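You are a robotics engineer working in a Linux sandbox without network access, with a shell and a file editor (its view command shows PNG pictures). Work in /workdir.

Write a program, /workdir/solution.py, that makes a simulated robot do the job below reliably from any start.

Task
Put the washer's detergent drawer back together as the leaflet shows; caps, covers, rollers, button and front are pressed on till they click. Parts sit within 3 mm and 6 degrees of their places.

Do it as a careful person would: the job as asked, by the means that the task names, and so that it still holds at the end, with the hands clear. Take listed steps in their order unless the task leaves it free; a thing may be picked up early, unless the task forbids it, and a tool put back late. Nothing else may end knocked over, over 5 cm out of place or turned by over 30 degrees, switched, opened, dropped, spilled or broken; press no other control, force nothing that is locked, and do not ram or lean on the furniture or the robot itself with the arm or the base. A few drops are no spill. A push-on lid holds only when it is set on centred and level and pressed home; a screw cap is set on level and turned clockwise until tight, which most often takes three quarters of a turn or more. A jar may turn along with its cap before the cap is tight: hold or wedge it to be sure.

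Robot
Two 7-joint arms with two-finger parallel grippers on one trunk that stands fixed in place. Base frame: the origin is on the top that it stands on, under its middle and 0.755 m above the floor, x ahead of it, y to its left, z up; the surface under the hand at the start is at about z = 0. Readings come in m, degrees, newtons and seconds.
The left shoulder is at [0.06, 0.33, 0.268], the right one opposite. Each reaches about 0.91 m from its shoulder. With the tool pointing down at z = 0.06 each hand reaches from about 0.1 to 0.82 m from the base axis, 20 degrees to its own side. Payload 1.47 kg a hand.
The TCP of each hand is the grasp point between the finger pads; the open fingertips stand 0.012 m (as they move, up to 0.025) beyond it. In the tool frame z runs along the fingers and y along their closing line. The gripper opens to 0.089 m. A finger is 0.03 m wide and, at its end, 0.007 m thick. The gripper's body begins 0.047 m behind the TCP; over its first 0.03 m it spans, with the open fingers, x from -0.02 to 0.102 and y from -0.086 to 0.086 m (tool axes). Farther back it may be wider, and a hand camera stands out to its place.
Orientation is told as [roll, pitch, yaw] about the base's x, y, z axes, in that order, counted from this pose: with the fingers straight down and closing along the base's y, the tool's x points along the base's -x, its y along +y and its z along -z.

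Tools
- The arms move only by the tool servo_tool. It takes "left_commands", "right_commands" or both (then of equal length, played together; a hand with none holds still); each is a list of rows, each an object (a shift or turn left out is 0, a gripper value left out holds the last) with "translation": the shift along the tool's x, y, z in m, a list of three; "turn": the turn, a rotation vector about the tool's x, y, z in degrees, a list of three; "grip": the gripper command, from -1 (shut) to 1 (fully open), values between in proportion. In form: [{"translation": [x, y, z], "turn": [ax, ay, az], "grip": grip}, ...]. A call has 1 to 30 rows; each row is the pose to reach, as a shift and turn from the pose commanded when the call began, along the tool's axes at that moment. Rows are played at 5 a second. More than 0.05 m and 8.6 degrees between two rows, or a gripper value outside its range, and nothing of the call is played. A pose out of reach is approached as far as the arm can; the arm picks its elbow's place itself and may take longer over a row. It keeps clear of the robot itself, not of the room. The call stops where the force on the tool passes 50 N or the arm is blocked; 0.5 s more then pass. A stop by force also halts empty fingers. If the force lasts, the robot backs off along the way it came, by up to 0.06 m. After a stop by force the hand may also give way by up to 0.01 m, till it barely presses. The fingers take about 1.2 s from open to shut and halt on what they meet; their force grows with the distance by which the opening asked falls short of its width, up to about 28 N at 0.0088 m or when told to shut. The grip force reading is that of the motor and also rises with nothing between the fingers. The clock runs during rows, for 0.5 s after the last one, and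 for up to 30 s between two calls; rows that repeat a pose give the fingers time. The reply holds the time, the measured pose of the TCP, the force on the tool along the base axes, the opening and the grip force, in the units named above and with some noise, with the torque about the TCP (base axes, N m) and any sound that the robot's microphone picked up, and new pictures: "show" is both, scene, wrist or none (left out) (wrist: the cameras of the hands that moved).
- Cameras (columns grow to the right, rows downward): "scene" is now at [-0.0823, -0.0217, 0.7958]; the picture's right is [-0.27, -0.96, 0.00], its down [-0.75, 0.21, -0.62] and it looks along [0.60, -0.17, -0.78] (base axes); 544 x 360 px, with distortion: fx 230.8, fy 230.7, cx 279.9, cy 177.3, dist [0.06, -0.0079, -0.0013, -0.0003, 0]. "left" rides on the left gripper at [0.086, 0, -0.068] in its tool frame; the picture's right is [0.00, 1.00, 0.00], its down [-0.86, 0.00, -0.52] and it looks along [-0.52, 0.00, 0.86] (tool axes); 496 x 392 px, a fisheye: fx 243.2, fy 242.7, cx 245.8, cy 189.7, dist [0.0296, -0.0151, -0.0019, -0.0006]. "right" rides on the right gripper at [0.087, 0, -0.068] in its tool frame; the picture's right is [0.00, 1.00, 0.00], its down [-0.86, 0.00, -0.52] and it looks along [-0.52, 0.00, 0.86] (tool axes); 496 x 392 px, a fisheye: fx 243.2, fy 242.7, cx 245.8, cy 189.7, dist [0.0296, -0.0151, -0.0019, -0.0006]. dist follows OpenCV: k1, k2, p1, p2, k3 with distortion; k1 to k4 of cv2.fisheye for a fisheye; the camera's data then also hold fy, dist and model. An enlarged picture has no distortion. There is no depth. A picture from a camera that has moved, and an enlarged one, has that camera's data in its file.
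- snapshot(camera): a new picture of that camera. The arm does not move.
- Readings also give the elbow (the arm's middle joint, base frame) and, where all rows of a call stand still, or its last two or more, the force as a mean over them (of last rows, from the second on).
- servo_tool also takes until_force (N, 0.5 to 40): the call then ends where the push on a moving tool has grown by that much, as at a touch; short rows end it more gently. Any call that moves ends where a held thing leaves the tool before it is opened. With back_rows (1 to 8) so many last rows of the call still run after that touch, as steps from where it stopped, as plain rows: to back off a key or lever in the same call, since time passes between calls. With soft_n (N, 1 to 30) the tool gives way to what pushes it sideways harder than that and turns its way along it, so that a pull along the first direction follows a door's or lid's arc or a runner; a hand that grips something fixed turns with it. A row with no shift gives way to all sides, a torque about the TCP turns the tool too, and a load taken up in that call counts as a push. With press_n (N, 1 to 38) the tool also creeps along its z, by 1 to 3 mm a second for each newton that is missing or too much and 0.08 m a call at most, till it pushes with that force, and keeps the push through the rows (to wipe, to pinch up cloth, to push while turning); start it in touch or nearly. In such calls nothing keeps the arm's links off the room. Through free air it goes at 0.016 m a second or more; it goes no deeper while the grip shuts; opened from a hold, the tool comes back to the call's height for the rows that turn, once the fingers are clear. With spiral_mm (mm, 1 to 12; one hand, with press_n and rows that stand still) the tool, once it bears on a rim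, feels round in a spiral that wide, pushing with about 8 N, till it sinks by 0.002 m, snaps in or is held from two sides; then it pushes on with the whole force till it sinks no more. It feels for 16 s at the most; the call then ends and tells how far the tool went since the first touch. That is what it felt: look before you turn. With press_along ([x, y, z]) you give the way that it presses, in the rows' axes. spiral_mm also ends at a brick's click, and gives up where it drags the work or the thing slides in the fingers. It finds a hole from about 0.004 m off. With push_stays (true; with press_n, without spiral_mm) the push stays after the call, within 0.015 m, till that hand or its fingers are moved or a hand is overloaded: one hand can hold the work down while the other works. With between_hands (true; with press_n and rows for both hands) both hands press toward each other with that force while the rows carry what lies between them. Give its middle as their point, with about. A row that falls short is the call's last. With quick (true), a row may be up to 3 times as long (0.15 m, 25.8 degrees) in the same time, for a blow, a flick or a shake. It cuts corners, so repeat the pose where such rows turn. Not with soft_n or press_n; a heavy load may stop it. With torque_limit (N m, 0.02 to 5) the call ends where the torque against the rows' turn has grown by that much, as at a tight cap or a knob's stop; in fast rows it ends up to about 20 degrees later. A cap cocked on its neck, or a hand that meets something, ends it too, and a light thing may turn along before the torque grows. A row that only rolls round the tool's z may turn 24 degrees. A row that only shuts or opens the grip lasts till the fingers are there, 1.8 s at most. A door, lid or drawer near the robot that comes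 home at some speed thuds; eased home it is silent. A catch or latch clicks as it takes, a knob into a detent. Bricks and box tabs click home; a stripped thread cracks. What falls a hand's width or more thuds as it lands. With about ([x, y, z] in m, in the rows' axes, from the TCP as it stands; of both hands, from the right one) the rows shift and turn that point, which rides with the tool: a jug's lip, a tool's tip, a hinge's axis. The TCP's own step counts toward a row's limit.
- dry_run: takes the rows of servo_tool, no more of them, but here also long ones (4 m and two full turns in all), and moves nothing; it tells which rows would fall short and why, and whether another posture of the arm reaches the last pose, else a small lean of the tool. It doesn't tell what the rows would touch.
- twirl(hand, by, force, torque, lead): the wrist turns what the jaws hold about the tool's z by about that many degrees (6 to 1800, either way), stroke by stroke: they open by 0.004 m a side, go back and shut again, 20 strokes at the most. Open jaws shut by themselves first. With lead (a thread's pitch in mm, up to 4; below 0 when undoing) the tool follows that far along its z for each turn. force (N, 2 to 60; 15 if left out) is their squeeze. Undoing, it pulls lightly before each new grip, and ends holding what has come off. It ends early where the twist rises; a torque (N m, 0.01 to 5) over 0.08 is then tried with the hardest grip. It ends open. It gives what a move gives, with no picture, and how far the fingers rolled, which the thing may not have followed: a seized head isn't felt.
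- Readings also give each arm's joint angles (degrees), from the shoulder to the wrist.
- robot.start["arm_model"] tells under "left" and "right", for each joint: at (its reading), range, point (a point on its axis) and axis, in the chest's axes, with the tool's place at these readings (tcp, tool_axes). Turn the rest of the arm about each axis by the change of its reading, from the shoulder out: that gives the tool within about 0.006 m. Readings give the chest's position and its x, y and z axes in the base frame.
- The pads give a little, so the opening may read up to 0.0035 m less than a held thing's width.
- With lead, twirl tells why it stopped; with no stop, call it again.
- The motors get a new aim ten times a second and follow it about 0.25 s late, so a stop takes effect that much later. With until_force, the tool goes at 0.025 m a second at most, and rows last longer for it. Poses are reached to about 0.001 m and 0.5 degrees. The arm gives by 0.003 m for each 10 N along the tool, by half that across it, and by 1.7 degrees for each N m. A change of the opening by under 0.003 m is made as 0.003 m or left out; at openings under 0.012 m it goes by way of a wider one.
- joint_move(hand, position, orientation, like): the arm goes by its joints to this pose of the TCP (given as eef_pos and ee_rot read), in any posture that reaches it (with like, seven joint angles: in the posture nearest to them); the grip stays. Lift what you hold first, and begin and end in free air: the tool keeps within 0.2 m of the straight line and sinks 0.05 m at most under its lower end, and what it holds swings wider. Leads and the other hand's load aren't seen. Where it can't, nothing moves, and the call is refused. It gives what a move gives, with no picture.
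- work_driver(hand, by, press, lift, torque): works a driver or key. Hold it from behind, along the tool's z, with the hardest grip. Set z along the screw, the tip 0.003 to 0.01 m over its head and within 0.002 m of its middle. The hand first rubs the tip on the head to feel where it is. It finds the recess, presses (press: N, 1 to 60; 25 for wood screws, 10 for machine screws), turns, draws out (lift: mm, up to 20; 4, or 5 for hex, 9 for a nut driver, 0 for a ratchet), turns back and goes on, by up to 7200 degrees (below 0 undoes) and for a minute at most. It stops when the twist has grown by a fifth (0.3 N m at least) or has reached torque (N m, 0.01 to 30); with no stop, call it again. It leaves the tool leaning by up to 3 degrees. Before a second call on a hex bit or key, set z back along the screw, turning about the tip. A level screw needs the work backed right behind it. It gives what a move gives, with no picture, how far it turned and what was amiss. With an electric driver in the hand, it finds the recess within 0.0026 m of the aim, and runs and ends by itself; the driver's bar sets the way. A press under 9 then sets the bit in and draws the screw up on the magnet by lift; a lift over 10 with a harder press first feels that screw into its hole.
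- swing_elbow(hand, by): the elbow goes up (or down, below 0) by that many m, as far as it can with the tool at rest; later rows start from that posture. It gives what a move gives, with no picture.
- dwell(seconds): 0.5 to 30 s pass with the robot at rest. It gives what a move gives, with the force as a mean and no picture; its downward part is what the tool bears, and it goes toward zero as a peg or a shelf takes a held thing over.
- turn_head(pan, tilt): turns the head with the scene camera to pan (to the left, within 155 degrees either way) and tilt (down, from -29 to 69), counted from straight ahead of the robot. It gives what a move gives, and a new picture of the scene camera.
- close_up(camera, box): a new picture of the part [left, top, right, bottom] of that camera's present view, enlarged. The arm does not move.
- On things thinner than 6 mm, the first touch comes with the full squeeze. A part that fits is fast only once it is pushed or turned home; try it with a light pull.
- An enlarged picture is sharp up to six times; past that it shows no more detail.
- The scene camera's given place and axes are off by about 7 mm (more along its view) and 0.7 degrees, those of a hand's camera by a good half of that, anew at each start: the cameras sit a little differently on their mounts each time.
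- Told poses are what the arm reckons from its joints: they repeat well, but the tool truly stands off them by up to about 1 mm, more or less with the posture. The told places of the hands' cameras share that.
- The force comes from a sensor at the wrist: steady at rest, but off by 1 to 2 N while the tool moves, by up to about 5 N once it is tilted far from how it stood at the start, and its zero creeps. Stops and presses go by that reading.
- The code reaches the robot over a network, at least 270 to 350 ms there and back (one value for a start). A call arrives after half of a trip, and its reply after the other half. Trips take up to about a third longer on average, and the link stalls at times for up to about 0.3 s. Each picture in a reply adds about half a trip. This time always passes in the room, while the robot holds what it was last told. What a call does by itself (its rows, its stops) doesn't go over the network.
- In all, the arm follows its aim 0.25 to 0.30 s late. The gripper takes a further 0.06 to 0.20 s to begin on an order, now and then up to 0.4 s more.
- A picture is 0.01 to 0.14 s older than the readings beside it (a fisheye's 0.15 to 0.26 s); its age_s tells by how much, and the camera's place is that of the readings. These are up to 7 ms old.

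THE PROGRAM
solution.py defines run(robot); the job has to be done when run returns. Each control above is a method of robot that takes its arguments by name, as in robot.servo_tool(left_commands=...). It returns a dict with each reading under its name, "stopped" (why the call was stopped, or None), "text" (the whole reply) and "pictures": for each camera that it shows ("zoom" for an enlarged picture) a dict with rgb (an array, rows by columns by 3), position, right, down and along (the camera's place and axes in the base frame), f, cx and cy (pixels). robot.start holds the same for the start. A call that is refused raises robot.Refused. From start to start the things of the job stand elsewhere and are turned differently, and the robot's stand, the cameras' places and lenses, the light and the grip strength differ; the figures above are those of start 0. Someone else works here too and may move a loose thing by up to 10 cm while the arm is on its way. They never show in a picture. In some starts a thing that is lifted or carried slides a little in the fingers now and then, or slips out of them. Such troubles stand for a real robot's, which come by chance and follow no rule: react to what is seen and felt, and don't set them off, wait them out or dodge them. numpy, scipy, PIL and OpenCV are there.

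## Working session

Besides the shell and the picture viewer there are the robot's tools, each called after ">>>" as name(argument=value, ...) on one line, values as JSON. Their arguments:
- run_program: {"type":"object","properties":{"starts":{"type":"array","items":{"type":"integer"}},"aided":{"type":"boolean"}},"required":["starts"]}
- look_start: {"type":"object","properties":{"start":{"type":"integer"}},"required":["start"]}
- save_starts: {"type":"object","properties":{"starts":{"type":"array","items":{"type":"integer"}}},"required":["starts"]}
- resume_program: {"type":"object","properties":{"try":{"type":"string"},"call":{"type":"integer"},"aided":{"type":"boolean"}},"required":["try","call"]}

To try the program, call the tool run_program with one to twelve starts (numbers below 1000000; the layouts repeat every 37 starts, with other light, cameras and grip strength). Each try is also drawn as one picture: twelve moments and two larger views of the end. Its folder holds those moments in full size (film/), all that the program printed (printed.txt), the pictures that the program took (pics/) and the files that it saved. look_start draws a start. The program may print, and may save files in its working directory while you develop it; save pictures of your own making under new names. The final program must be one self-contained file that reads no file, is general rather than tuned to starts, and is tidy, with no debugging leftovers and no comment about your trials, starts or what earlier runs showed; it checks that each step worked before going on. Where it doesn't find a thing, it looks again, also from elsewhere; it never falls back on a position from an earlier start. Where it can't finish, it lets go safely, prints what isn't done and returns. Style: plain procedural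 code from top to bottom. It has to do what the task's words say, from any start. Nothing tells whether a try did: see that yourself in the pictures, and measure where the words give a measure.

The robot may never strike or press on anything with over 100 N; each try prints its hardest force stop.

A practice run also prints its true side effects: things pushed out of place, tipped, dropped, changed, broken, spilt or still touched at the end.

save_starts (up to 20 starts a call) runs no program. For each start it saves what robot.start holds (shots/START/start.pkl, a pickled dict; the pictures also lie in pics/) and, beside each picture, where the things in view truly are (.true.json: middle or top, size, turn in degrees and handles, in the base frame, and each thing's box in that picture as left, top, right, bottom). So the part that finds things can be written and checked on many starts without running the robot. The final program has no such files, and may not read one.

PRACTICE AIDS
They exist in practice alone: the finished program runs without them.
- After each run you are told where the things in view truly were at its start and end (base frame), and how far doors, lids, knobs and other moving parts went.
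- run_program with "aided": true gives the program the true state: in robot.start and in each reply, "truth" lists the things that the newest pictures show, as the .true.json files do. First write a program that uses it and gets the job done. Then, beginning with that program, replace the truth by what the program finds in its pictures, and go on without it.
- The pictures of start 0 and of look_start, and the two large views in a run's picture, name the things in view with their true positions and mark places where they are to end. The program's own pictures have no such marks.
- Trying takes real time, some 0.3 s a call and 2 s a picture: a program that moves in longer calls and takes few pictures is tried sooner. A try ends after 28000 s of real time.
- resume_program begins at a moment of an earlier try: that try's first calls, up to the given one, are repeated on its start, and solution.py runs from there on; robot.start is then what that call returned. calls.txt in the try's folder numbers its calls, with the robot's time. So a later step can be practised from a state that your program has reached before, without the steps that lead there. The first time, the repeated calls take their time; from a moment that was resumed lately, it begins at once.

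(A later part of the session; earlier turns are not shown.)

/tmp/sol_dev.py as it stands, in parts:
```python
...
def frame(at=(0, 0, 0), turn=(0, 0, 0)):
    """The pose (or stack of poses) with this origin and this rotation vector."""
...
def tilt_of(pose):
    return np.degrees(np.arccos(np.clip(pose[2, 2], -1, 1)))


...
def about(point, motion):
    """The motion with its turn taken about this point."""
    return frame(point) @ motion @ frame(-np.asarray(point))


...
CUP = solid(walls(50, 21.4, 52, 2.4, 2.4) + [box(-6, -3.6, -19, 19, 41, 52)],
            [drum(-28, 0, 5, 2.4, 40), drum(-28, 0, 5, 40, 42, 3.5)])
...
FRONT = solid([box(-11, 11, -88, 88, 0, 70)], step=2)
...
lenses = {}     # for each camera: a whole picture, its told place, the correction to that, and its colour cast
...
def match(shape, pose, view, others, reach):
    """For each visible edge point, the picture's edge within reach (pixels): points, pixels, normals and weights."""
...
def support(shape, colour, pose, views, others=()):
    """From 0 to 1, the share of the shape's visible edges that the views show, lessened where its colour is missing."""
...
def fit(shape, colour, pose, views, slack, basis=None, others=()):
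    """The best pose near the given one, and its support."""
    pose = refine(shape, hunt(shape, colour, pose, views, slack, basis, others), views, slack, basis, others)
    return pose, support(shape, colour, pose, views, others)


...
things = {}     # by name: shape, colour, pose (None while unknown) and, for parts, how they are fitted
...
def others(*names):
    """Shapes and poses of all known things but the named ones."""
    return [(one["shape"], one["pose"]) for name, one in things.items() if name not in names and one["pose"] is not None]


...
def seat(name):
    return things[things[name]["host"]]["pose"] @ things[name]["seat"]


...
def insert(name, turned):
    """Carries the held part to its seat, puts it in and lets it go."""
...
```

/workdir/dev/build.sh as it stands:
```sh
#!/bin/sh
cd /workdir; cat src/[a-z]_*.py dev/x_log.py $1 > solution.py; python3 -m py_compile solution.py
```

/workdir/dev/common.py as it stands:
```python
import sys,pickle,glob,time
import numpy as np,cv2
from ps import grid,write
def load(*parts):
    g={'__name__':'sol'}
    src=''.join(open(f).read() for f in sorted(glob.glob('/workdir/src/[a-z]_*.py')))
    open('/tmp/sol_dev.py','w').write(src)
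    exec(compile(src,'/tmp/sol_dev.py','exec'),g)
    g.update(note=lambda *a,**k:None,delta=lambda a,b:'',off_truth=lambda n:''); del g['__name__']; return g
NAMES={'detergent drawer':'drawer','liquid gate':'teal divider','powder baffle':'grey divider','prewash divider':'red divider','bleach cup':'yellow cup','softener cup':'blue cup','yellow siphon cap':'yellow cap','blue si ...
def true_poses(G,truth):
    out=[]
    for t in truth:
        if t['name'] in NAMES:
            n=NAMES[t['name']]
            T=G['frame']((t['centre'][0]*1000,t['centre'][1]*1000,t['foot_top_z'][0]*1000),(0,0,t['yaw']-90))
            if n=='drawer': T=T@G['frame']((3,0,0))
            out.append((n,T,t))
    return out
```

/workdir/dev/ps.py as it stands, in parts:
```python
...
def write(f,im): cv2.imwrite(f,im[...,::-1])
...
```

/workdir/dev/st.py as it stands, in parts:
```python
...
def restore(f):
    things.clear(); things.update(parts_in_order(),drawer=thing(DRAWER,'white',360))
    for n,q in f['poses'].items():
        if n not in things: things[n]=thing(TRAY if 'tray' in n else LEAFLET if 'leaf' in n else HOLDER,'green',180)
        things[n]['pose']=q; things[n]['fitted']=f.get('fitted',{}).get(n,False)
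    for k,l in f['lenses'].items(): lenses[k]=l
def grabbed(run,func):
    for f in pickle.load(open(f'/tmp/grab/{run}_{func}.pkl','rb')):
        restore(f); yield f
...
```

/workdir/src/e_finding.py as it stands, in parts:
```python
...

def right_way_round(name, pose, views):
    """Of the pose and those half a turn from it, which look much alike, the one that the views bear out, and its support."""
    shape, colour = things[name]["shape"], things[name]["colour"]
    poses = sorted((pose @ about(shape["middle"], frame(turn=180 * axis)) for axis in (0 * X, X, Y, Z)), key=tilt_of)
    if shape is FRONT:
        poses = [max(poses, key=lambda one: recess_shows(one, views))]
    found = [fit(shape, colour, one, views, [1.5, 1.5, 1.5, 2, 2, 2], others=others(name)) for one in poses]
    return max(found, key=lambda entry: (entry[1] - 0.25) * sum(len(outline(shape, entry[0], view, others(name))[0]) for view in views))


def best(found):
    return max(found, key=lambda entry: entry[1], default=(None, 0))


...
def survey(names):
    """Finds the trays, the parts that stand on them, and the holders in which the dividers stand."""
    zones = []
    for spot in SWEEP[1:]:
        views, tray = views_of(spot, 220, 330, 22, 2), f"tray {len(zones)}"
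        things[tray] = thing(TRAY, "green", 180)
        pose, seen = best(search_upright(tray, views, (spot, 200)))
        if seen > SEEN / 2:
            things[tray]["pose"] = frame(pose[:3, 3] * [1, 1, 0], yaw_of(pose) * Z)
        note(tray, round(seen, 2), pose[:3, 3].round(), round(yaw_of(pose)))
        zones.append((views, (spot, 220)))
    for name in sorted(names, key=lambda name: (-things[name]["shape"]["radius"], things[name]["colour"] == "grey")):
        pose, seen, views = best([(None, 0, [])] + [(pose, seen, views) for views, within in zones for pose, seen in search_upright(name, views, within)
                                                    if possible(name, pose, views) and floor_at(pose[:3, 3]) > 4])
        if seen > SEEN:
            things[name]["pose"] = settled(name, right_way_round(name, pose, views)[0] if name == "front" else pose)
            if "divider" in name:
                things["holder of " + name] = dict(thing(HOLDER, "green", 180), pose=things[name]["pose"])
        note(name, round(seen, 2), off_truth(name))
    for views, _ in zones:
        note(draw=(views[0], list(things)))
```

View /workdir/dev/a.png

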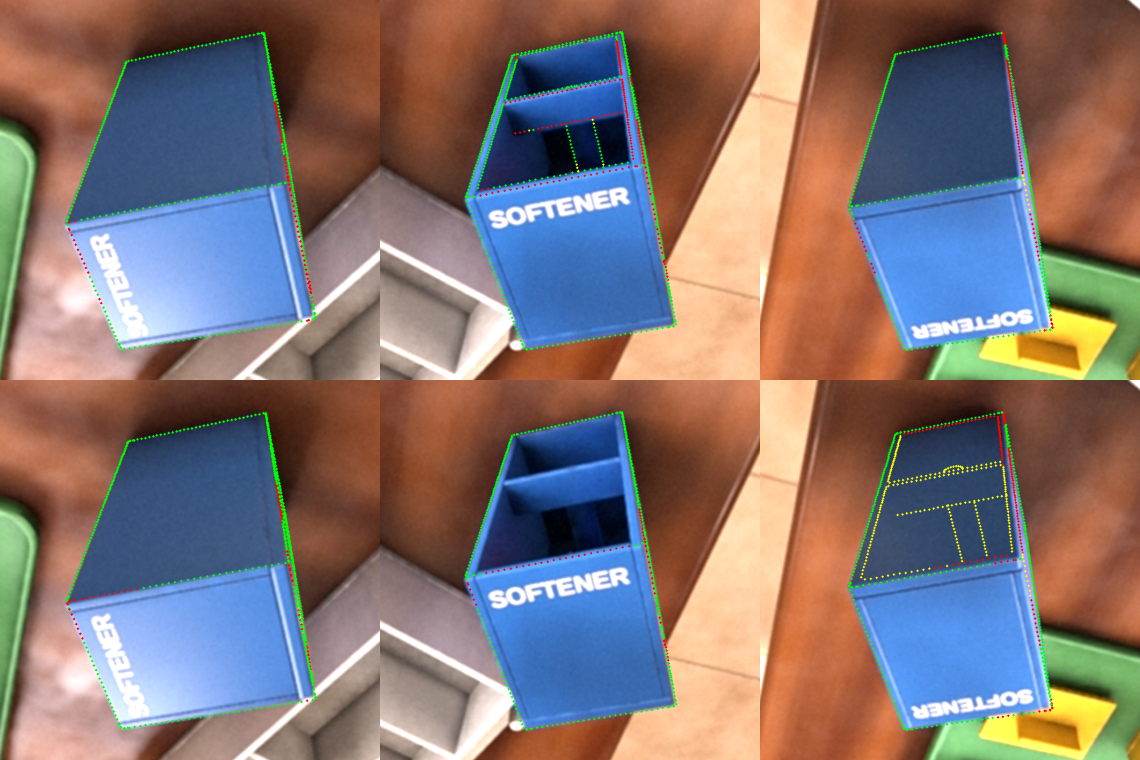

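```bash
cd /workdir; python3 - <<'E'
p='src/e_finding.py'; s=open(p).read()
old=s[s.index('def right_way_round('):s.index('def best(')]
new='''def siphon_shows(pose, views):
    """Above 0 if the views show a cup's siphon and cross bar where this pose has them, below 0 if they show none there."""
    evidence = 0
    for view in views:
        points, _, _, weights = match(CUP, pose, view, (), 2)
        evidence += (np.minimum(1, 2 * weights) - 0.5)[(np.abs(points[:, :2]) < [45, 17]).all(1)].sum()
    return evidence


def right_way_round(name, pose, views):
    """Of the pose of a cup or the front and those half a turn from it, the one that the views bear out, and its support."""
    shape, colour = things[name]["shape"], things[name]["colour"]
    poses = sorted((pose @ about(shape["middle"], frame(turn=180 * axis)) for axis in (0 * X, X, Y, Z)), key=tilt_of)
    pose = max(poses, key=lambda one: (recess_shows if shape is FRONT else siphon_shows)(one, views))
    return fit(shape, colour, pose, views, [1.5, 1.5, 1.5, 2, 2, 2], others=others(name))


'''
s=s.replace(old,new)
open(p,'w').write(s)
E
cat > /tmp/q.py <<'E'
import sys,os; sys.path.insert(0,'/workdir/dev'); os.chdir('/workdir/dev')
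from st import *
def show(pose,views):
    print('  ',[(round(tilt_of(p)),round(siphon_shows(p,views))) for p in (pose @ about(CUP["middle"], frame(turn=180 * axis)) for axis in (0 * X, X, Y, Z))])
for f in grabbed('024_start16','right_way_round'):
    name,pose,views=f['args']
    if 'cup' in name: print(f['call'],name); show(pose,views)
for p in sorted(glob.glob('../runs/02[34]*/calls.pkl')):
    for f in pickle.load(open(p,'rb'))[2]:
        if 'cup' in f['name'] and not f['held'] and len(f['views'])==2 and f['views'][1]['camera']=='right' and f['pose'][0,3]>0:
            restore(f)
            if norm(f['pose'][:3,3]-seat(f['name'])[:3,3])>20: print(p[8:19],f['call'],f['name'],end=''); show(f['pose'],f['views'])
out={}
for f in('016_start4','016_start8'): out.update(pickle.load(open(f'/tmp/tumble_{f}.pkl','rb'))[2])
for (r,k),p in out.items():
    if 'cup' in NAMES[k[0]]:
        D=pickle.load(open(f'../runs/{r}/drop.pkl','rb'));lenses.update(D['lenses']); print(r,k[0],D['truth'][k]['tilt'],end=''); show(p,D['views'][k])
E
python3 /tmp/q.py
```

```text
117 yellow cup
   [(1, 168), (179, 0), (179, 0), (1, -116)]
117 blue cup
   [(180, 0), (0, -199), (0, 198), (180, 0)]
141 blue cup
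   [(90, 44), (90, -34), (90, -26), (90, -28)]
024_start1/ 102 blue cup   [(1, 126), (179, 0), (179, 0), (1, -101)]
024_start1/ 127 yellow cup   [(0, 134), (180, 0), (180, 0), (0, -90)]
024_start13 102 blue cup   [(0, 121), (180, 0), (180, 0), (0, -102)]
024_start13 127 yellow cup   [(0, 125), (180, 0), (180, 0), (0, -91)]
024_start16 102 blue cup   [(0, 116), (180, 0), (180, 0), (0, -112)]
024_start16 121 blue cup   [(179, 0), (1, -108), (1, 99), (179, 0)]
024_start16 145 blue cup   [(90, 32), (90, 0), (90, 0), (90, -19)]
024_start16 170 yellow cup   [(0, 124), (180, 0), (180, 0), (0, -99)]
024_start22 146 blue cup   [(0, 111), (180, 0), (180, 0), (0, -113)]
024_start22 165 blue cup   [(0, 104), (180, 0), (180, 0), (0, -128)]
024_start22 186 blue cup   [(0, 109), (180, 0), (180, 0), (0, -91)]
024_start22 211 yellow cup   [(0, 124), (180, 0), (180, 0), (0, -88)]
024_start6/ 198 blue cup   [(0, 111), (180, 0), (180, 0), (0, -101)]
024_start6/ 218 blue cup   [(90, 0), (90, -24), (90, -24), (90, 0)]
024_start6/ 242 blue cup   [(90, 0), (90, -26), (90, -27), (90, 0)]
024_start6/ 266 blue cup   [(90, 0), (90, 0), (90, 0), (90, 0)]
024_start6/ 290 blue cup   [(0, 109), (180, 0), (180, 0), (0, -99)]
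024_start6/ 315 yellow cup   [(0, 123), (180, 0), (180, 0), (0, -102)]
024_start7/ 144 blue cup   [(0, 127), (180, 0), (180, 0), (0, -104)]
024_start7/ 169 yellow cup   [(0, 133), (180, 0), (180, 0), (0, -98)]
016_start4 softener cup 6   [(174, 0), (6, 162), (6, -177), (174, 0)]
016_start8 bleach cup 90   [(90, 39), (90, -22), (90, -23), (90, -4)]
016_start8 softener cup 0   [(179, 0), (1, 114), (1, -164), (179, 0)]
016_start10 bleach cup 25   [(155, 0), (25, 174), (25, -129), (155, 0)]
016_start10 softener cup 77   [(102, -5), (78, -44), (78, 67), (102, -4)]
```

```bash
cd /workdir; python3 - <<'E'
p='src/e_finding.py'; s=open(p).read()
s=s.replace('right_way_round(name, pose, views)[0] if name == "front" else pose','right_way_round(name, pose, views)[0] if things[name]["repeat"] == 360 else pose')
open(p,'w').write(s)
E
dev/build.sh
```

```text
(no output)
```

>>> run_program(starts=[22,14,15,17,20,21,23,26,27,28,30,32], aided=true)

```text
start 22: the program ran to its end; ended at 1204 s after 540 calls; force stops 0; side effects: none; picture: runs/026_start22/film.png
truly, at the start (base frame, m): detergent drawer middle [0.582, -0.191, 0.024], turned 82.0 degrees; liquid gate middle [0.549, -0.579, 0.035], turned 84.0 degrees; powder baffle middle [0.557, -0.5, 0.035], turned 84.0 degrees; prewash divider middle [0.565, -0.425, 0.035], turned 84.0 degrees; bleach cup middle [0.557, 0.053, 0.031], turned 91.0 degrees; softener cup middle [0.527, 0.109, 0.031], turned 94.0 degrees; yellow siphon cap middle [0.54, 0.184, 0.036], turned 94.0 degrees; yellow cup cover middle [0.636, 0.047, 0.018], turned 92.0 degrees; guide roller middle [0.621, -0.513, 0.012], turned 84.0 degrees; blue siphon cap middle [0.484, 0.18, 0.036], turned 94.0 degrees; blue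 cup cover middle [0.629, 0.12, 0.018], turned 94.0 degrees; guide roller middle [0.627, -0.449, 0.012], turned 84.0 degrees; release button middle [0.616, 0.197, 0.019], turned 94.0 degrees; drawer front panel middle [0.49, -0.498, 0.04], turned 84.0 degrees; detergent drawer leaflet middle [0.463, -0.165, 0.097], turned 127.0 degrees; green drying tray middle [0.561, 0.123, 0.006], turned 94.0 degrees
truly, at the end (base frame, m): detergent drawer middle [0.586, -0.193, 0.024], turned 82.0 degrees; liquid gate middle [0.609, -0.196, 0.034], turned 83.0 degrees; powder baffle middle [0.52, -0.185, 0.034], turned 82.0 degrees; prewash divider middle [0.528, -0.239, 0.034], turned 82.0 degrees; bleach cup middle [0.627, -0.253, 0.03], turned 82.0 degrees; softener cup middle [0.641, -0.147, 0.03], turned 83.0 degrees; yellow siphon cap middle [0.6, -0.249, 0.043], turned 65.0 degrees; yellow cup cover middle [0.649, -0.256, 0.062], turned 82.0 degrees; guide roller middle [0.466, -0.237, 0.031], turned 90.0 degrees; blue siphon cap middle [0.613, -0.143, 0.043], turned 76.0 degrees; blue cup cover middle [0.663, -0.15, 0.062], turned 83.0 degrees; guide roller middle [0.482, -0.12, 0.031], turned 96.0 degrees; release button middle [0.532, -0.132, 0.048], turned 116.0 degrees; drawer front panel middle [0.7, -0.208, 0.04], turned 83.0 degrees; green drying tray middle [0.556, -0.505, 0.009], turned 84.0 degrees; detergent drawer leaflet middle [0.264, -0.001, 0.133], turned 91.0 degrees
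grey divider: stopped in row 6 (right hand): the held thing left the tool; the commanded pose is now the measured one
left roller: stopped in row 4 (right hand): the held thing left the tool; the commanded pose is now the measured one
front: it isn't seen in its place
front: it isn't seen in its place
front: it isn't seen in its place
The drawer is back together.

start 14: the program ran to its end; ended at 773 s after 414 calls; force stops 0; side effects: none; picture: runs/026_start14/film.png
truly, at the start (base frame, m): detergent drawer middle [0.533, -0.226, 0.024], turned 80.0 degrees; liquid gate middle [0.548, -0.596, 0.035], turned 104.0 degrees; powder baffle middle [0.528, -0.519, 0.035], turned 104.0 degrees; prewash divider middle [0.51, -0.446, 0.035], turned 104.0 degrees; bleach cup middle [0.475, 0.01, 0.031], turned 90.0 degrees; softener cup middle [0.475, 0.083, 0.031], turned 90.0 degrees; yellow siphon cap middle [0.493, 0.157, 0.036], turned 90.0 degrees; yellow cup cover middle [0.578, 0.014, 0.018], turned 90.0 degrees; guide roller middle [0.593, -0.51, 0.012], turned 104.0 degrees; blue siphon cap middle [0.437, 0.157, 0.036], turned 90.0 degrees; blue cup cover middle [0.578, 0.087, 0.018], turned 90.0 degrees; guide roller middle [0.577, -0.447, 0.012], turned 104.0 degrees; release button middle [0.57, 0.165, 0.019], turned 90.0 degrees; drawer front panel middle [0.464, -0.54, 0.04], turned 104.0 degrees; detergent drawer leaflet middle [0.26, -0.2, 0.133], turned 90.0 degrees; green drying tray middle [0.51, 0.095, 0.006], turned 90.0 degrees
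truly, at the end (base frame, m): detergent drawer middle [0.539, -0.228, 0.024], turned 80.0 degrees; liquid gate middle [0.562, -0.232, 0.034], turned 80.0 degrees; powder baffle middle [0.473, -0.217, 0.034], turned 80.0 degrees; prewash divider middle [0.479, -0.271, 0.034], turned 80.0 degrees; bleach cup middle [0.579, -0.288, 0.03], turned 80.0 degrees; softener cup middle [0.596, -0.184, 0.03], turned 80.0 degrees; yellow siphon cap middle [0.551, -0.283, 0.043], turned 49.0 degrees; yellow cup cover middle [0.601, -0.292, 0.062], turned 81.0 degrees; guide roller middle [0.418, -0.267, 0.031], turned 104.0 degrees; blue siphon cap middle [0.568, -0.179, 0.043], turned 62.0 degrees; blue cup cover middle [0.618, -0.187, 0.062], turned 81.0 degrees; guide roller middle [0.438, -0.151, 0.031], turned 108.0 degrees; release button middle [0.487, -0.165, 0.048], turned 109.0 degrees; drawer front panel middle [0.652, -0.247, 0.04], turned 80.0 degrees; detergent drawer leaflet middle [0.26, -0.2, 0.133], turned 90.0 degrees; green drying tray middle [0.53, -0.523, 0.009], turned 104.0 degrees
The drawer is back together.

start 15: the program ran to its end; ended at 799 s after 427 calls; force stops 0; side effects: none; picture: runs/026_start15/film.png
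truly, at the start (base frame, m): detergent drawer middle [0.519, -0.216, 0.024], turned 101.0 degrees; liquid gate middle [0.511, -0.589, 0.035], turned 79.0 degrees; powder baffle middle [0.526, -0.511, 0.035], turned 79.0 degrees; prewash divider middle [0.54, -0.437, 0.035], turned 79.0 degrees; bleach cup middle [0.475, 0.01, 0.031], turned 90.0 degrees; softener cup middle [0.475, 0.083, 0.031], turned 90.0 degrees; yellow siphon cap middle [0.493, 0.157, 0.036], turned 90.0 degrees; yellow cup cover middle [0.578, 0.014, 0.018], turned 90.0 degrees; guide roller middle [0.589, -0.53, 0.012], turned 79.0 degrees; blue siphon cap middle [0.437, 0.157, 0.036], turned 90.0 degrees; blue cup cover middle [0.578, 0.087, 0.018], turned 90.0 degrees; guide roller middle [0.601, -0.467, 0.012], turned 79.0 degrees; release button middle [0.57, 0.165, 0.019], turned 90.0 degrees; drawer front panel middle [0.459, -0.503, 0.04], turned 79.0 degrees; detergent drawer leaflet middle [0.26, -0.2, 0.133], turned 90.0 degrees; green drying tray middle [0.51, 0.095, 0.006], turned 90.0 degrees
truly, at the end (base frame, m): detergent drawer middle [0.522, -0.214, 0.024], turned 100.0 degrees; liquid gate middle [0.545, -0.21, 0.034], turned 101.0 degrees; powder baffle middle [0.456, -0.226, 0.034], turned 100.0 degrees; prewash divider middle [0.48, -0.275, 0.034], turned 100.0 degrees; bleach cup middle [0.579, -0.258, 0.03], turned 100.0 degrees; softener cup middle [0.56, -0.154, 0.03], turned 100.0 degrees; yellow siphon cap middle [0.552, -0.262, 0.043], turned 58.0 degrees; yellow cup cover middle [0.601, -0.254, 0.062], turned 100.0 degrees; guide roller middle [0.421, -0.293, 0.031], turned 107.0 degrees; blue siphon cap middle [0.533, -0.159, 0.043], turned 70.0 degrees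; blue cup cover middle [0.582, -0.15, 0.062], turned 100.0 degrees; guide roller middle [0.4, -0.177, 0.031], turned 106.0 degrees; release button middle [0.451, -0.173, 0.048], turned 133.0 degrees; drawer front panel middle [0.635, -0.194, 0.04], turned 100.0 degrees; detergent drawer leaflet middle [0.265, -0.201, 0.133], turned 91.0 degrees; green drying tray middle [0.526, -0.516, 0.009], turned 79.0 degrees
yellow cover: it isn't where it was
The drawer is back together.

start 17: the program ran to its end; ended at 927 s after 325 calls; force stops 0; side effects: none; picture: runs/026_start17/film.png
truly, at the start (base frame, m): detergent drawer middle [0.535, -0.18, 0.024], turned 93.0 degrees; liquid gate middle [0.529, -0.594, 0.035], turned 93.0 degrees; powder baffle middle [0.525, -0.514, 0.035], turned 93.0 degrees; prewash divider middle [0.522, -0.439, 0.035], turned 93.0 degrees; bleach cup middle [0.475, 0.01, 0.031], turned 90.0 degrees; softener cup middle [0.475, 0.083, 0.031], turned 90.0 degrees; yellow siphon cap middle [0.493, 0.157, 0.036], turned 90.0 degrees; yellow cup cover middle [0.578, 0.014, 0.018], turned 90.0 degrees; guide roller middle [0.59, -0.518, 0.012], turned 93.0 degrees; blue siphon cap middle [0.437, 0.157, 0.036], turned 90.0 degrees; blue cup cover middle [0.578, 0.087, 0.018], turned 90.0 degrees; guide roller middle [0.587, -0.454, 0.012], turned 93.0 degrees; release button middle [0.57, 0.165, 0.019], turned 90.0 degrees; drawer front panel middle [0.457, -0.522, 0.04], turned 93.0 degrees; green drying tray middle [0.525, -0.519, 0.009], turned 93.0 degrees; detergent drawer leaflet middle [0.266, -0.202, 0.133], turned 89.0 degrees
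truly, at the end (base frame, m): detergent drawer middle [0.532, -0.181, 0.024], turned 93.0 degrees; liquid gate middle [0.529, -0.594, 0.035], turned 93.0 degrees; powder baffle middle [0.51, -0.511, 0.041], turned 93.0 degrees; prewash divider middle [0.483, -0.236, 0.034], turned 93.0 degrees; bleach cup middle [0.475, 0.01, 0.031], turned 90.0 degrees; softener cup middle [0.475, 0.083, 0.031], turned 90.0 degrees; yellow siphon cap middle [0.493, 0.157, 0.036], turned 90.0 degrees; yellow cup cover middle [0.578, 0.014, 0.018], turned 90.0 degrees; guide roller middle [0.591, -0.518, 0.012], turned 93.0 degrees; blue siphon cap middle [0.437, 0.157, 0.036], turned 90.0 degrees; blue cup cover middle [0.578, 0.087, 0.018], turned 90.0 degrees; guide roller middle [0.588, -0.454, 0.012], turned 93.0 degrees; release button middle [0.57, 0.165, 0.019], turned 90.0 degrees; drawer front panel middle [0.458, -0.522, 0.04], turned 93.0 degrees; detergent drawer leaflet middle [0.266, -0.202, 0.133], turned 89.0 degrees; green drying tray middle [0.51, 0.095, 0.006], turned 90.0 degrees
grey divider: stopped in row 7 (right hand): the held thing left the tool; the commanded pose is now the measured one
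grey divider: the fingers haven't got it properly
grey divider: the fingers haven't got it properly
grey divider: the fingers haven't got it properly
grey divider: the fingers haven't got it properly
grey divider: the fingers haven't got it properly
grey divider: the fingers haven't got it properly
grey divider: the fingers haven't got it properly
grey divider: the fingers haven't got it properly
grey divider: it isn't where it was
grey divider: the fingers haven't got it properly
grey divider: the fingers haven't got it properly
Not fitted: grey divider, teal divider, blue cup, yellow cup, blue cap, yellow cap, blue cover, yellow cover, button, left roller, right roller, front

start 20: the program ran to its end; ended at 810 s after 446 calls; force stops 0; side effects: none; picture: runs/026_start20/film.png
truly, at the start (base frame, m): detergent drawer middle [0.514, -0.179, 0.024], turned 83.0 degrees; liquid gate middle [0.511, -0.522, 0.035], turned 76.0 degrees; powder baffle middle [0.53, -0.445, 0.035], turned 76.0 degrees; prewash divider middle [0.548, -0.372, 0.035], turned 76.0 degrees; bleach cup middle [0.475, 0.06, 0.031], turned 90.0 degrees; softener cup middle [0.475, 0.133, 0.031], turned 90.0 degrees; yellow siphon cap middle [0.493, 0.207, 0.036], turned 90.0 degrees; yellow cup cover middle [0.578, 0.064, 0.018], turned 90.0 degrees; guide roller middle [0.591, -0.467, 0.012], turned 76.0 degrees; blue siphon cap middle [0.437, 0.207, 0.036], turned 90.0 degrees; blue cup cover middle [0.578, 0.137, 0.018], turned 90.0 degrees; guide roller middle [0.607, -0.405, 0.012], turned 76.0 degrees; release button middle [0.57, 0.215, 0.019], turned 90.0 degrees; drawer front panel middle [0.463, -0.433, 0.04], turned 76.0 degrees; detergent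 drawer leaflet middle [0.26, -0.15, 0.133], turned 90.0 degrees; green drying tray middle [0.51, 0.145, 0.006], turned 90.0 degrees
truly, at the end (base frame, m): detergent drawer middle [0.519, -0.179, 0.024], turned 83.0 degrees; liquid gate middle [0.543, -0.182, 0.034], turned 83.0 degrees; powder baffle middle [0.453, -0.171, 0.034], turned 83.0 degrees; prewash divider middle [0.461, -0.225, 0.034], turned 83.0 degrees; bleach cup middle [0.561, -0.238, 0.03], turned 82.0 degrees; softener cup middle [0.575, -0.133, 0.03], turned 83.0 degrees; yellow siphon cap middle [0.533, -0.235, 0.043], turned 66.0 degrees; yellow cup cover middle [0.583, -0.241, 0.062], turned 82.0 degrees; guide roller middle [0.415, -0.106, 0.031], turned 97.0 degrees; blue siphon cap middle [0.547, -0.13, 0.043], turned 69.0 degrees; blue cup cover middle [0.597, -0.136, 0.062], turned 83.0 degrees; guide roller middle [0.4, -0.223, 0.031], turned 71.0 degrees; release button middle [0.465, -0.119, 0.048], turned 116.0 degrees; drawer front panel middle [0.633, -0.194, 0.04], turned 83.0 degrees; detergent drawer leaflet middle [0.26, -0.15, 0.133], turned 90.0 degrees; green drying tray middle [0.528, -0.449, 0.009], turned 76.0 degrees
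left roller: the fingers haven't got it properly
The drawer is back together.

start 21: the program ran to its end; ended at 737 s after 406 calls; force stops 0; side effects: none; picture: runs/026_start21/film.png
truly, at the start (base frame, m): detergent drawer middle [0.515, -0.216, 0.024], turned 105.0 degrees; liquid gate middle [0.518, -0.583, 0.035], turned 99.0 degrees; powder baffle middle [0.505, -0.504, 0.035], turned 99.0 degrees; prewash divider middle [0.493, -0.43, 0.035], turned 99.0 degrees; bleach cup middle [0.475, 0.01, 0.031], turned 90.0 degrees; softener cup middle [0.475, 0.083, 0.031], turned 90.0 degrees; yellow siphon cap middle [0.493, 0.157, 0.036], turned 90.0 degrees; yellow cup cover middle [0.578, 0.014, 0.018], turned 90.0 degrees; guide roller middle [0.57, -0.501, 0.012], turned 99.0 degrees; blue siphon cap middle [0.437, 0.157, 0.036], turned 90.0 degrees; blue cup cover middle [0.578, 0.087, 0.018], turned 90.0 degrees; guide roller middle [0.56, -0.437, 0.012], turned 99.0 degrees; release button middle [0.57, 0.165, 0.019], turned 90.0 degrees; drawer front panel middle [0.439, -0.52, 0.04], turned 99.0 degrees; green drying tray middle [0.51, 0.095, 0.006], turned 90.0 degrees; detergent drawer leaflet middle [0.26, -0.2, 0.133], turned 90.0 degrees
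truly, at the end (base frame, m): detergent drawer middle [0.523, -0.213, 0.024], turned 105.0 degrees; liquid gate middle [0.545, -0.207, 0.034], turned 105.0 degrees; powder baffle middle [0.458, -0.231, 0.034], turned 105.0 degrees; prewash divider middle [0.487, -0.278, 0.034], turned 105.0 degrees; bleach cup middle [0.584, -0.251, 0.03], turned 105.0 degrees; softener cup middle [0.556, -0.15, 0.03], turned 105.0 degrees; yellow siphon cap middle [0.557, -0.258, 0.043], turned 64.0 degrees; yellow cup cover middle [0.605, -0.245, 0.062], turned 105.0 degrees; guide roller middle [0.398, -0.186, 0.031], turned 131.0 degrees; blue siphon cap middle [0.529, -0.157, 0.043], turned 75.0 degrees; blue cup cover middle [0.577, -0.144, 0.062], turned 105.0 degrees; guide roller middle [0.429, -0.3, 0.031], turned 118.0 degrees; release button middle [0.449, -0.179, 0.048], turned 135.0 degrees; drawer front panel middle [0.634, -0.183, 0.04], turned 105.0 degrees; detergent drawer leaflet middle [0.26, -0.2, 0.133], turned 90.0 degrees; green drying tray middle [0.506, -0.509, 0.009], turned 99.0 degrees
The drawer is back together.

start 23: the program ran to its end; ended at 1031 s after 459 calls; force stops 0; side effects: none; picture: runs/026_start23/film.png
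truly, at the start (base frame, m): detergent drawer middle [0.526, -0.252, 0.024], turned 87.0 degrees; liquid gate middle [0.493, -0.648, 0.035], turned 91.0 degrees; powder baffle middle [0.492, -0.568, 0.035], turned 91.0 degrees; prewash divider middle [0.492, -0.493, 0.035], turned 91.0 degrees; bleach cup middle [0.475, -0.04, 0.031], turned 90.0 degrees; softener cup middle [0.475, 0.033, 0.031], turned 90.0 degrees; yellow siphon cap middle [0.493, 0.107, 0.036], turned 90.0 degrees; yellow cup cover middle [0.578, -0.036, 0.018], turned 90.0 degrees; guide roller middle [0.557, -0.574, 0.012], turned 91.0 degrees; blue siphon cap middle [0.437, 0.107, 0.036], turned 90.0 degrees; blue cup cover middle [0.578, 0.037, 0.018], turned 90.0 degrees; guide roller middle [0.557, -0.51, 0.012], turned 91.0 degrees; release button middle [0.57, 0.115, 0.019], turned 90.0 degrees; drawer front panel middle [0.424, -0.574, 0.04], turned 91.0 degrees; detergent drawer leaflet middle [0.26, -0.25, 0.133], turned 90.0 degrees; green drying tray middle [0.51, 0.045, 0.006], turned 90.0 degrees
truly, at the end (base frame, m): detergent drawer middle [0.535, -0.251, 0.024], turned 86.0 degrees; liquid gate middle [0.558, -0.253, 0.034], turned 86.0 degrees; powder baffle middle [0.468, -0.247, 0.034], turned 86.0 degrees; prewash divider middle [0.48, -0.301, 0.034], turned 86.0 degrees; bleach cup middle [0.58, -0.307, 0.03], turned 86.0 degrees; softener cup middle [0.587, -0.202, 0.03], turned 87.0 degrees; yellow siphon cap middle [0.552, -0.305, 0.043], turned 56.0 degrees; yellow cup cover middle [0.602, -0.309, 0.062], turned 86.0 degrees; guide roller middle [0.419, -0.303, 0.031], turned 108.0 degrees; blue siphon cap middle [0.559, -0.2, 0.043], turned 69.0 degrees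; blue cup cover middle [0.609, -0.203, 0.062], turned 87.0 degrees; guide roller middle [0.426, -0.185, 0.031], turned 105.0 degrees; release button middle [0.477, -0.194, 0.048], turned 83.0 degrees; drawer front panel middle [0.65, -0.259, 0.04], turned 86.0 degrees; detergent drawer leaflet middle [0.26, -0.25, 0.133], turned 90.0 degrees; green drying tray middle [0.492, -0.573, 0.009], turned 91.0 degrees
blue cover: it isn't seen in its place
The drawer is back together.

start 26: the program ran to its end; ended at 1137 s after 535 calls; force stops 0; side effects: none; picture: runs/026_start26/film.png
truly, at the start (base frame, m): liquid gate middle [0.553, -0.545, 0.035], turned 90.0 degrees; powder baffle middle [0.552, -0.465, 0.035], turned 90.0 degrees; prewash divider middle [0.552, -0.39, 0.035], turned 90.0 degrees; bleach cup middle [0.525, 0.06, 0.031], turned 90.0 degrees; softener cup middle [0.525, 0.133, 0.031], turned 90.0 degrees; yellow siphon cap middle [0.543, 0.207, 0.036], turned 90.0 degrees; yellow cup cover middle [0.628, 0.064, 0.018], turned 90.0 degrees; guide roller middle [0.617, -0.472, 0.012], turned 90.0 degrees; blue siphon cap middle [0.487, 0.207, 0.036], turned 90.0 degrees; blue cup cover middle [0.628, 0.137, 0.018], turned 90.0 degrees; guide roller middle [0.617, -0.408, 0.012], turned 90.0 degrees; release button middle [0.62, 0.215, 0.019], turned 90.0 degrees; drawer front panel middle [0.484, -0.471, 0.04], turned 90.0 degrees; detergent drawer leaflet middle [0.419, -0.144, 0.103], turned 109.0 degrees; green drying tray middle [0.56, 0.145, 0.006], turned 90.0 degrees; green drying tray middle [0.552, -0.47, 0.009], turned 90.0 degrees
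truly, at the end (base frame, m): detergent drawer middle [0.569, -0.171, 0.024], turned 87.0 degrees; liquid gate middle [0.593, -0.171, 0.034], turned 87.0 degrees; powder baffle middle [0.502, -0.168, 0.034], turned 87.0 degrees; prewash divider middle [0.515, -0.221, 0.034], turned 87.0 degrees; bleach cup middle [0.615, -0.225, 0.03], turned 87.0 degrees; softener cup middle [0.62, -0.12, 0.03], turned 87.0 degrees; yellow siphon cap middle [0.587, -0.224, 0.043], turned 78.0 degrees; yellow cup cover middle [0.637, -0.226, 0.062], turned 87.0 degrees; guide roller middle [0.454, -0.225, 0.031], turned 104.0 degrees; blue siphon cap middle [0.592, -0.119, 0.043], turned 69.0 degrees; blue cup cover middle [0.642, -0.121, 0.062], turned 87.0 degrees; guide roller middle [0.459, -0.107, 0.031], turned 58.0 degrees; release button middle [0.51, -0.115, 0.048], turned 100.0 degrees; drawer front panel middle [0.684, -0.176, 0.04], turned 87.0 degrees; green drying tray middle [0.553, -0.47, 0.009], turned 90.0 degrees; detergent drawer leaflet middle [0.246, 0.0, 0.133], turned 90.0 degrees
blue cover: it isn't seen in its place
left roller: it has slid too far in the fingers
left roller: it has slid too far in the fingers
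The drawer is back together.

start 27: the program ran to its end; ended at 1085 s after 518 calls; force stops 0; side effects: none; picture: runs/026_start27/film.png
truly, at the start (base frame, m): detergent drawer middle [0.534, -0.13, 0.024], turned 89.0 degrees; liquid gate middle [0.532, -0.534, 0.035], turned 101.0 degrees; powder baffle middle [0.517, -0.455, 0.035], turned 101.0 degrees; prewash divider middle [0.503, -0.382, 0.035], turned 101.0 degrees; bleach cup middle [0.475, 0.06, 0.031], turned 90.0 degrees; softener cup middle [0.475, 0.133, 0.031], turned 90.0 degrees; yellow siphon cap middle [0.493, 0.207, 0.036], turned 90.0 degrees; yellow cup cover middle [0.578, 0.064, 0.018], turned 90.0 degrees; guide roller middle [0.582, -0.45, 0.012], turned 101.0 degrees; blue siphon cap middle [0.437, 0.207, 0.036], turned 90.0 degrees; blue cup cover middle [0.578, 0.137, 0.018], turned 90.0 degrees; guide roller middle [0.57, -0.387, 0.012], turned 101.0 degrees; release button middle [0.57, 0.215, 0.019], turned 90.0 degrees; drawer front panel middle [0.451, -0.473, 0.04], turned 101.0 degrees; detergent drawer leaflet middle [0.26, -0.15, 0.133], turned 90.0 degrees; green drying tray middle [0.51, 0.145, 0.006], turned 90.0 degrees
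truly, at the end (base frame, m): detergent drawer middle [0.538, -0.129, 0.024], turned 89.0 degrees; liquid gate middle [0.562, -0.129, 0.034], turned 89.0 degrees; powder baffle middle [0.471, -0.127, 0.034], turned 89.0 degrees; prewash divider middle [0.486, -0.181, 0.034], turned 89.0 degrees; bleach cup middle [0.586, -0.183, 0.03], turned 89.0 degrees; softener cup middle [0.588, -0.077, 0.03], turned 89.0 degrees; yellow siphon cap middle [0.558, -0.182, 0.043], turned -168.0 degrees; yellow cup cover middle [0.608, -0.184, 0.062], turned 89.0 degrees; guide roller middle [0.424, -0.186, 0.031], turned 114.0 degrees; blue siphon cap middle [0.56, -0.077, 0.043], turned 127.0 degrees; blue cup cover middle [0.61, -0.078, 0.062], turned 89.0 degrees; guide roller middle [0.427, -0.068, 0.031], turned 102.0 degrees; release button middle [0.477, -0.075, 0.048], turned 120.0 degrees; drawer front panel middle [0.653, -0.131, 0.04], turned 89.0 degrees; detergent drawer leaflet middle [0.263, -0.151, 0.133], turned 91.0 degrees; green drying tray middle [0.51, 0.145, 0.006], turned 90.0 degrees
blue cup: stopped in row 7 (right hand): the held thing left the tool; the commanded pose is now the measured one
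The drawer is back together.

start 28: the program ran to its end; ended at 795 s after 411 calls; force stops 0; side effects: none; picture: runs/026_start28/film.png
truly, at the start (base frame, m): detergent drawer middle [0.535, -0.277, 0.024], turned 87.0 degrees; liquid gate middle [0.505, -0.622, 0.035], turned 94.0 degrees; powder baffle middle [0.5, -0.542, 0.035], turned 94.0 degrees; prewash divider middle [0.495, -0.467, 0.035], turned 94.0 degrees; bleach cup middle [0.475, -0.031, 0.031], turned 89.0 degrees; softener cup middle [0.477, 0.042, 0.031], turned 89.0 degrees; yellow siphon cap middle [0.497, 0.115, 0.036], turned 89.0 degrees; yellow cup cover middle [0.578, -0.03, 0.018], turned 89.0 degrees; guide roller middle [0.565, -0.545, 0.012], turned 94.0 degrees; blue siphon cap middle [0.441, 0.117, 0.036], turned 89.0 degrees; blue cup cover middle [0.58, 0.043, 0.018], turned 89.0 degrees; guide roller middle [0.561, -0.481, 0.012], turned 94.0 degrees; release button middle [0.574, 0.121, 0.019], turned 89.0 degrees; drawer front panel middle [0.432, -0.551, 0.04], turned 94.0 degrees; detergent drawer leaflet middle [0.26, -0.25, 0.133], turned 90.0 degrees; green drying tray middle [0.512, 0.053, 0.006], turned 89.0 degrees
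truly, at the end (base frame, m): detergent drawer middle [0.541, -0.277, 0.024], turned 87.0 degrees; liquid gate middle [0.564, -0.278, 0.034], turned 87.0 degrees; powder baffle middle [0.474, -0.273, 0.034], turned 87.0 degrees; prewash divider middle [0.486, -0.327, 0.034], turned 87.0 degrees; bleach cup middle [0.586, -0.332, 0.03], turned 87.0 degrees; softener cup middle [0.592, -0.227, 0.03], turned 87.0 degrees; yellow siphon cap middle [0.558, -0.331, 0.043], turned 53.0 degrees; yellow cup cover middle [0.608, -0.334, 0.062], turned 87.0 degrees; guide roller middle [0.425, -0.33, 0.031], turned 101.0 degrees; blue siphon cap middle [0.564, -0.225, 0.043], turned 53.0 degrees; blue cup cover middle [0.614, -0.228, 0.062], turned 87.0 degrees; guide roller middle [0.431, -0.212, 0.031], turned 105.0 degrees; release button middle [0.482, -0.22, 0.048], turned 86.0 degrees; drawer front panel middle [0.656, -0.283, 0.04], turned 87.0 degrees; detergent drawer leaflet middle [0.26, -0.25, 0.133], turned 90.0 degrees; green drying tray middle [0.499, -0.547, 0.009], turned 94.0 degrees
The drawer is back together.

start 30: the program ran to its end; ended at 819 s after 430 calls; force stops 0; side effects: none; picture: runs/026_start30/film.png
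truly, at the start (base frame, m): detergent drawer middle [0.524, -0.228, 0.024], turned 66.0 degrees; liquid gate middle [0.528, -0.594, 0.035], turned 92.0 degrees; powder baffle middle [0.524, -0.514, 0.035], turned 92.0 degrees; prewash divider middle [0.521, -0.439, 0.035], turned 92.0 degrees; bleach cup middle [0.475, 0.01, 0.031], turned 90.0 degrees; softener cup middle [0.475, 0.083, 0.031], turned 90.0 degrees; yellow siphon cap middle [0.493, 0.157, 0.036], turned 90.0 degrees; yellow cup cover middle [0.578, 0.014, 0.018], turned 90.0 degrees; guide roller middle [0.59, -0.519, 0.012], turned 92.0 degrees; blue siphon cap middle [0.437, 0.157, 0.036], turned 90.0 degrees; blue cup cover middle [0.578, 0.087, 0.018], turned 90.0 degrees; guide roller middle [0.587, -0.455, 0.012], turned 92.0 degrees; release button middle [0.57, 0.165, 0.019], turned 90.0 degrees; drawer front panel middle [0.457, -0.522, 0.04], turned 92.0 degrees; detergent drawer leaflet middle [0.26, -0.2, 0.133], turned 90.0 degrees; green drying tray middle [0.51, 0.095, 0.006], turned 90.0 degrees
truly, at the end (base frame, m): detergent drawer middle [0.532, -0.231, 0.024], turned 66.0 degrees; liquid gate middle [0.553, -0.24, 0.034], turned 65.0 degrees; powder baffle middle [0.471, -0.203, 0.034], turned 66.0 degrees; prewash divider middle [0.463, -0.258, 0.034], turned 66.0 degrees; bleach cup middle [0.555, -0.299, 0.03], turned 66.0 degrees; softener cup middle [0.597, -0.203, 0.03], turned 66.0 degrees; yellow siphon cap middle [0.529, -0.288, 0.043], turned 56.0 degrees; yellow cup cover middle [0.575, -0.308, 0.062], turned 66.0 degrees; guide roller middle [0.405, -0.239, 0.031], turned 86.0 degrees; blue siphon cap middle [0.572, -0.192, 0.043], turned 64.0 degrees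; blue cup cover middle [0.618, -0.212, 0.062], turned 66.0 degrees; guide roller middle [0.453, -0.131, 0.031], turned 82.0 degrees; release button middle [0.497, -0.157, 0.048], turned 98.0 degrees; drawer front panel middle [0.637, -0.278, 0.04], turned 66.0 degrees; detergent drawer leaflet middle [0.26, -0.2, 0.133], turned 90.0 degrees; green drying tray middle [0.524, -0.519, 0.009], turned 92.0 degrees
yellow cover: the fingers haven't got it properly
The drawer is back together.

start 32: the program ran to its end; ended at 817 s after 421 calls; force stops 0; side effects: none; picture: runs/026_start32/film.png
truly, at the start (base frame, m): detergent drawer middle [0.517, -0.232, 0.024], turned 76.0 degrees; liquid gate middle [0.521, -0.584, 0.035], turned 86.0 degrees; powder baffle middle [0.527, -0.504, 0.035], turned 86.0 degrees; prewash divider middle [0.532, -0.429, 0.035], turned 86.0 degrees; bleach cup middle [0.475, 0.01, 0.031], turned 90.0 degrees; softener cup middle [0.475, 0.083, 0.031], turned 90.0 degrees; yellow siphon cap middle [0.493, 0.157, 0.036], turned 90.0 degrees; yellow cup cover middle [0.578, 0.014, 0.018], turned 90.0 degrees; guide roller middle [0.591, -0.516, 0.012], turned 86.0 degrees; blue siphon cap middle [0.437, 0.157, 0.036], turned 90.0 degrees; blue cup cover middle [0.578, 0.087, 0.018], turned 90.0 degrees; guide roller middle [0.596, -0.452, 0.012], turned 86.0 degrees; release button middle [0.57, 0.165, 0.019], turned 90.0 degrees; drawer front panel middle [0.458, -0.504, 0.04], turned 86.0 degrees; green drying tray middle [0.51, 0.095, 0.006], turned 90.0 degrees; detergent drawer leaflet middle [0.259, -0.2, 0.133], turned 90.0 degrees
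truly, at the end (base frame, m): detergent drawer middle [0.519, -0.232, 0.024], turned 77.0 degrees; liquid gate middle [0.542, -0.237, 0.034], turned 77.0 degrees; powder baffle middle [0.454, -0.217, 0.034], turned 77.0 degrees; prewash divider middle [0.457, -0.271, 0.034], turned 77.0 degrees; bleach cup middle [0.554, -0.295, 0.03], turned 77.0 degrees; softener cup middle [0.578, -0.192, 0.03], turned 77.0 degrees; yellow siphon cap middle [0.527, -0.288, 0.043], turned 62.0 degrees; yellow cup cover middle [0.576, -0.3, 0.062], turned 77.0 degrees; guide roller middle [0.396, -0.264, 0.031], turned 84.0 degrees; blue siphon cap middle [0.551, -0.185, 0.043], turned 59.0 degrees; blue cup cover middle [0.6, -0.197, 0.062], turned 77.0 degrees; guide roller middle [0.423, -0.149, 0.031], turned 91.0 degrees; release button middle [0.471, -0.166, 0.048], turned 105.0 degrees; drawer front panel middle [0.631, -0.258, 0.04], turned 77.0 degrees; detergent drawer leaflet middle [0.259, -0.2, 0.133], turned 90.0 degrees; green drying tray middle [0.527, -0.509, 0.009], turned 86.0 degrees
The drawer is back together.
```

```bash
cd /workdir; grep -n "grey divider" runs/026_start17/log.txt | cut -c1-220 | head -48; ls runs/026_start17 | grep -v png
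```

```text
12:28 63 grey divider 0.78 off [0.9, 0.3, 0.0] yaw -0.3 tilt 0
36:52 134 grey divider plan True 0
37:56 141 grey divider seen 0.86 [-0.4 0.2 0.3 0.2 -0.0 -0.4] off [0.9, 0.3, 0.0] yaw -0.3 tilt 0 [ 526. -514.   71.   -0.   -0.    0.   92.] 3 <d8>
38:59 148 grey divider down False False [0.6 -0.3 -0.0 -0.0 -0.1 -0.1]
39:60 150 grey divider gripped 2.8 [-0.9 -0.2  0. ]
41:61 152 MISHAP grey divider stopped in row 7 (right hand): the held thing left the tool; the commanded pose is now the measured one [ 526. -513.  131.]
47:72 175 grey divider recognised 0.27 [0.8, 0.4, 0.37, 0.35, 0.34]
48:72 175 grey divider inspected [ 526. -513.   20.] 0.27 ? <d9>
49:76 200 grey divider recognised 0.61 [0.61]
50:83 215 grey divider recognised 0.55 [0.84, 0.55, 0.5, 0.36, 0.35]
51:83 215 grey divider inspected [ 471. -183.   20.] 0.55 off [-36.7, 356.9, -7.0] yaw -89.8 tilt 32 <d10>
52:83 215 grey divider plan True 0
53:87 239 grey divider seen 0.63 [-0.1 -1.0 0.9 -0.2 -0.1 0.0] off [-36.7, 356.9, -7.0] yaw -89.8 tilt 32 [ 474. -154.   71.    0.   -0.    0.  183.] 3 <d11>
54:90 246 grey divider down False False [0.1 0.5 0.1 0.0 0.1 -0.0]
55:91 248 grey divider gripped 0.0 [ 0.2  0.  -0.6]
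56:93 251 MISHAP grey divider the fingers haven't got it properly [ 474. -154.   90.]
58:104 269 grey divider recognised 0.43 [0.71, 0.59, 0.53, 0.49, 0.48]
59:104 269 grey divider inspected [ 474. -154.   20.] 0.43 off [-35.2, 356.8, -7.0] yaw -89.9 tilt 32 <d12>
60:104 269 grey divider plan True 0
61:108 292 grey divider seen 0.67 [0.6 0.4 -0.2 0.1 -0.4 0.1] off [-35.2, 356.8, -7.0] yaw -89.9 tilt 32 [ 475. -154.   70.    0.    0.   -0.  183.] 3 <d13>
62:111 299 grey divider down False False [0.3 0.4 0.2 -0.0 0.0 -0.0]
63:112 300 grey divider gripped 0.0 [ 0.2  0.  -0.6]
64:114 304 MISHAP grey divider the fingers haven't got it properly [ 474. -154.   90.]
66:125 322 grey divider recognised 0.38 [0.81, 0.79, 0.67, 0.62, 0.55]
67:125 322 grey divider inspected [ 474. -154.   20.] 0.38 ? <d14>
68:129 347 grey divider recognised 0.71 [0.71, 0.66, 0.6, 0.52]
69:136 365 grey divider recognised 0.37 [0.47, 0.45, 0.44, 0.4, 0.37]
70:136 365 grey divider inspected [ 466. -107.   20.] 0.37 ? <d15>
71:140 402 grey divider recognised 0.64 [0.64, 0.57, 0.53, 0.39]
72:147 420 grey divider recognised 0.49 [0.56, 0.49, 0.47, 0.41, 0.39]
73:147 420 grey divider inspected [ 444. -236.   20.] 0.49 off [-39.8, 298.0, -7.0] yaw -89.6 tilt 32 <d16>
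74:147 420 grey divider plan True 60
75:151 445 grey divider seen 0.66 [-0.4 -1.2 0.4 -0.7 -0.0 -0.4] off [-39.8, 298.0, -7.0] yaw -89.6 tilt 32 [ 464. -214.   75.    0.   -1.    0.  183.] 3.0 <d17>
76:154 452 grey divider down False False [-0.1 0.4 -0.0 -0.1 -0.1 0.1]
77:155 454 grey divider gripped 0.0 [ 0.2  0.7 -0.1]
78:157 457 MISHAP grey divider the fingers haven't got it properly [ 464. -214.   95.]
80:168 475 grey divider recognised 0.47 [0.77, 0.69, 0.66, 0.47, 0.47]
81:168 475 grey divider inspected [ 471. -213.   20.] 0.47 off [-38.8, 297.9, -7.0] yaw -89.7 tilt 32 <d18>
82:168 475 grey divider plan True 60
83:173 506 grey divider seen 0.45 [-0.1 -0.2 0.1 -0.6 0.4 0.2] off [-38.8, 297.9, -7.0] yaw -89.7 tilt 32 [ 470. -200.   75.   -0.   -1.    0.  274.] 25.6 <d19>
84:176 513 grey divider down False False [0.6 -0.5 0.2 0.0 0.0 -0.3]
85:177 515 grey divider gripped 20.4 [0.1 0.6 0.1]
86:179 518 MISHAP grey divider the fingers haven't got it properly [ 470. -200.   95.]
88:190 537 grey divider recognised 0.47 [0.7, 0.65, 0.48, 0.47, 0.46]
89:190 537 grey divider inspected [ 471. -213.   20.] 0.47 off [-39.0, 298.0, -7.0] yaw -89.8 tilt 32 <d20>
90:190 537 grey divider plan True 63
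91:194 563 grey divider seen 0.42 [-0.2 -0.2 0.1 0.0 -0.3 -0.1] off [-39.0, 298.0, -7.0] yaw -89.8 tilt 32 [ 471. -201.   75.    0.    0.   -0.   93.] 25.6 <d21>
92:197 570 grey divider down False False [-0.2 -0.3 0.1 0.0 0.0 -0.1]
calls.pkl
calls.txt
film
log.txt
pics
printed.txt
solution.py
```

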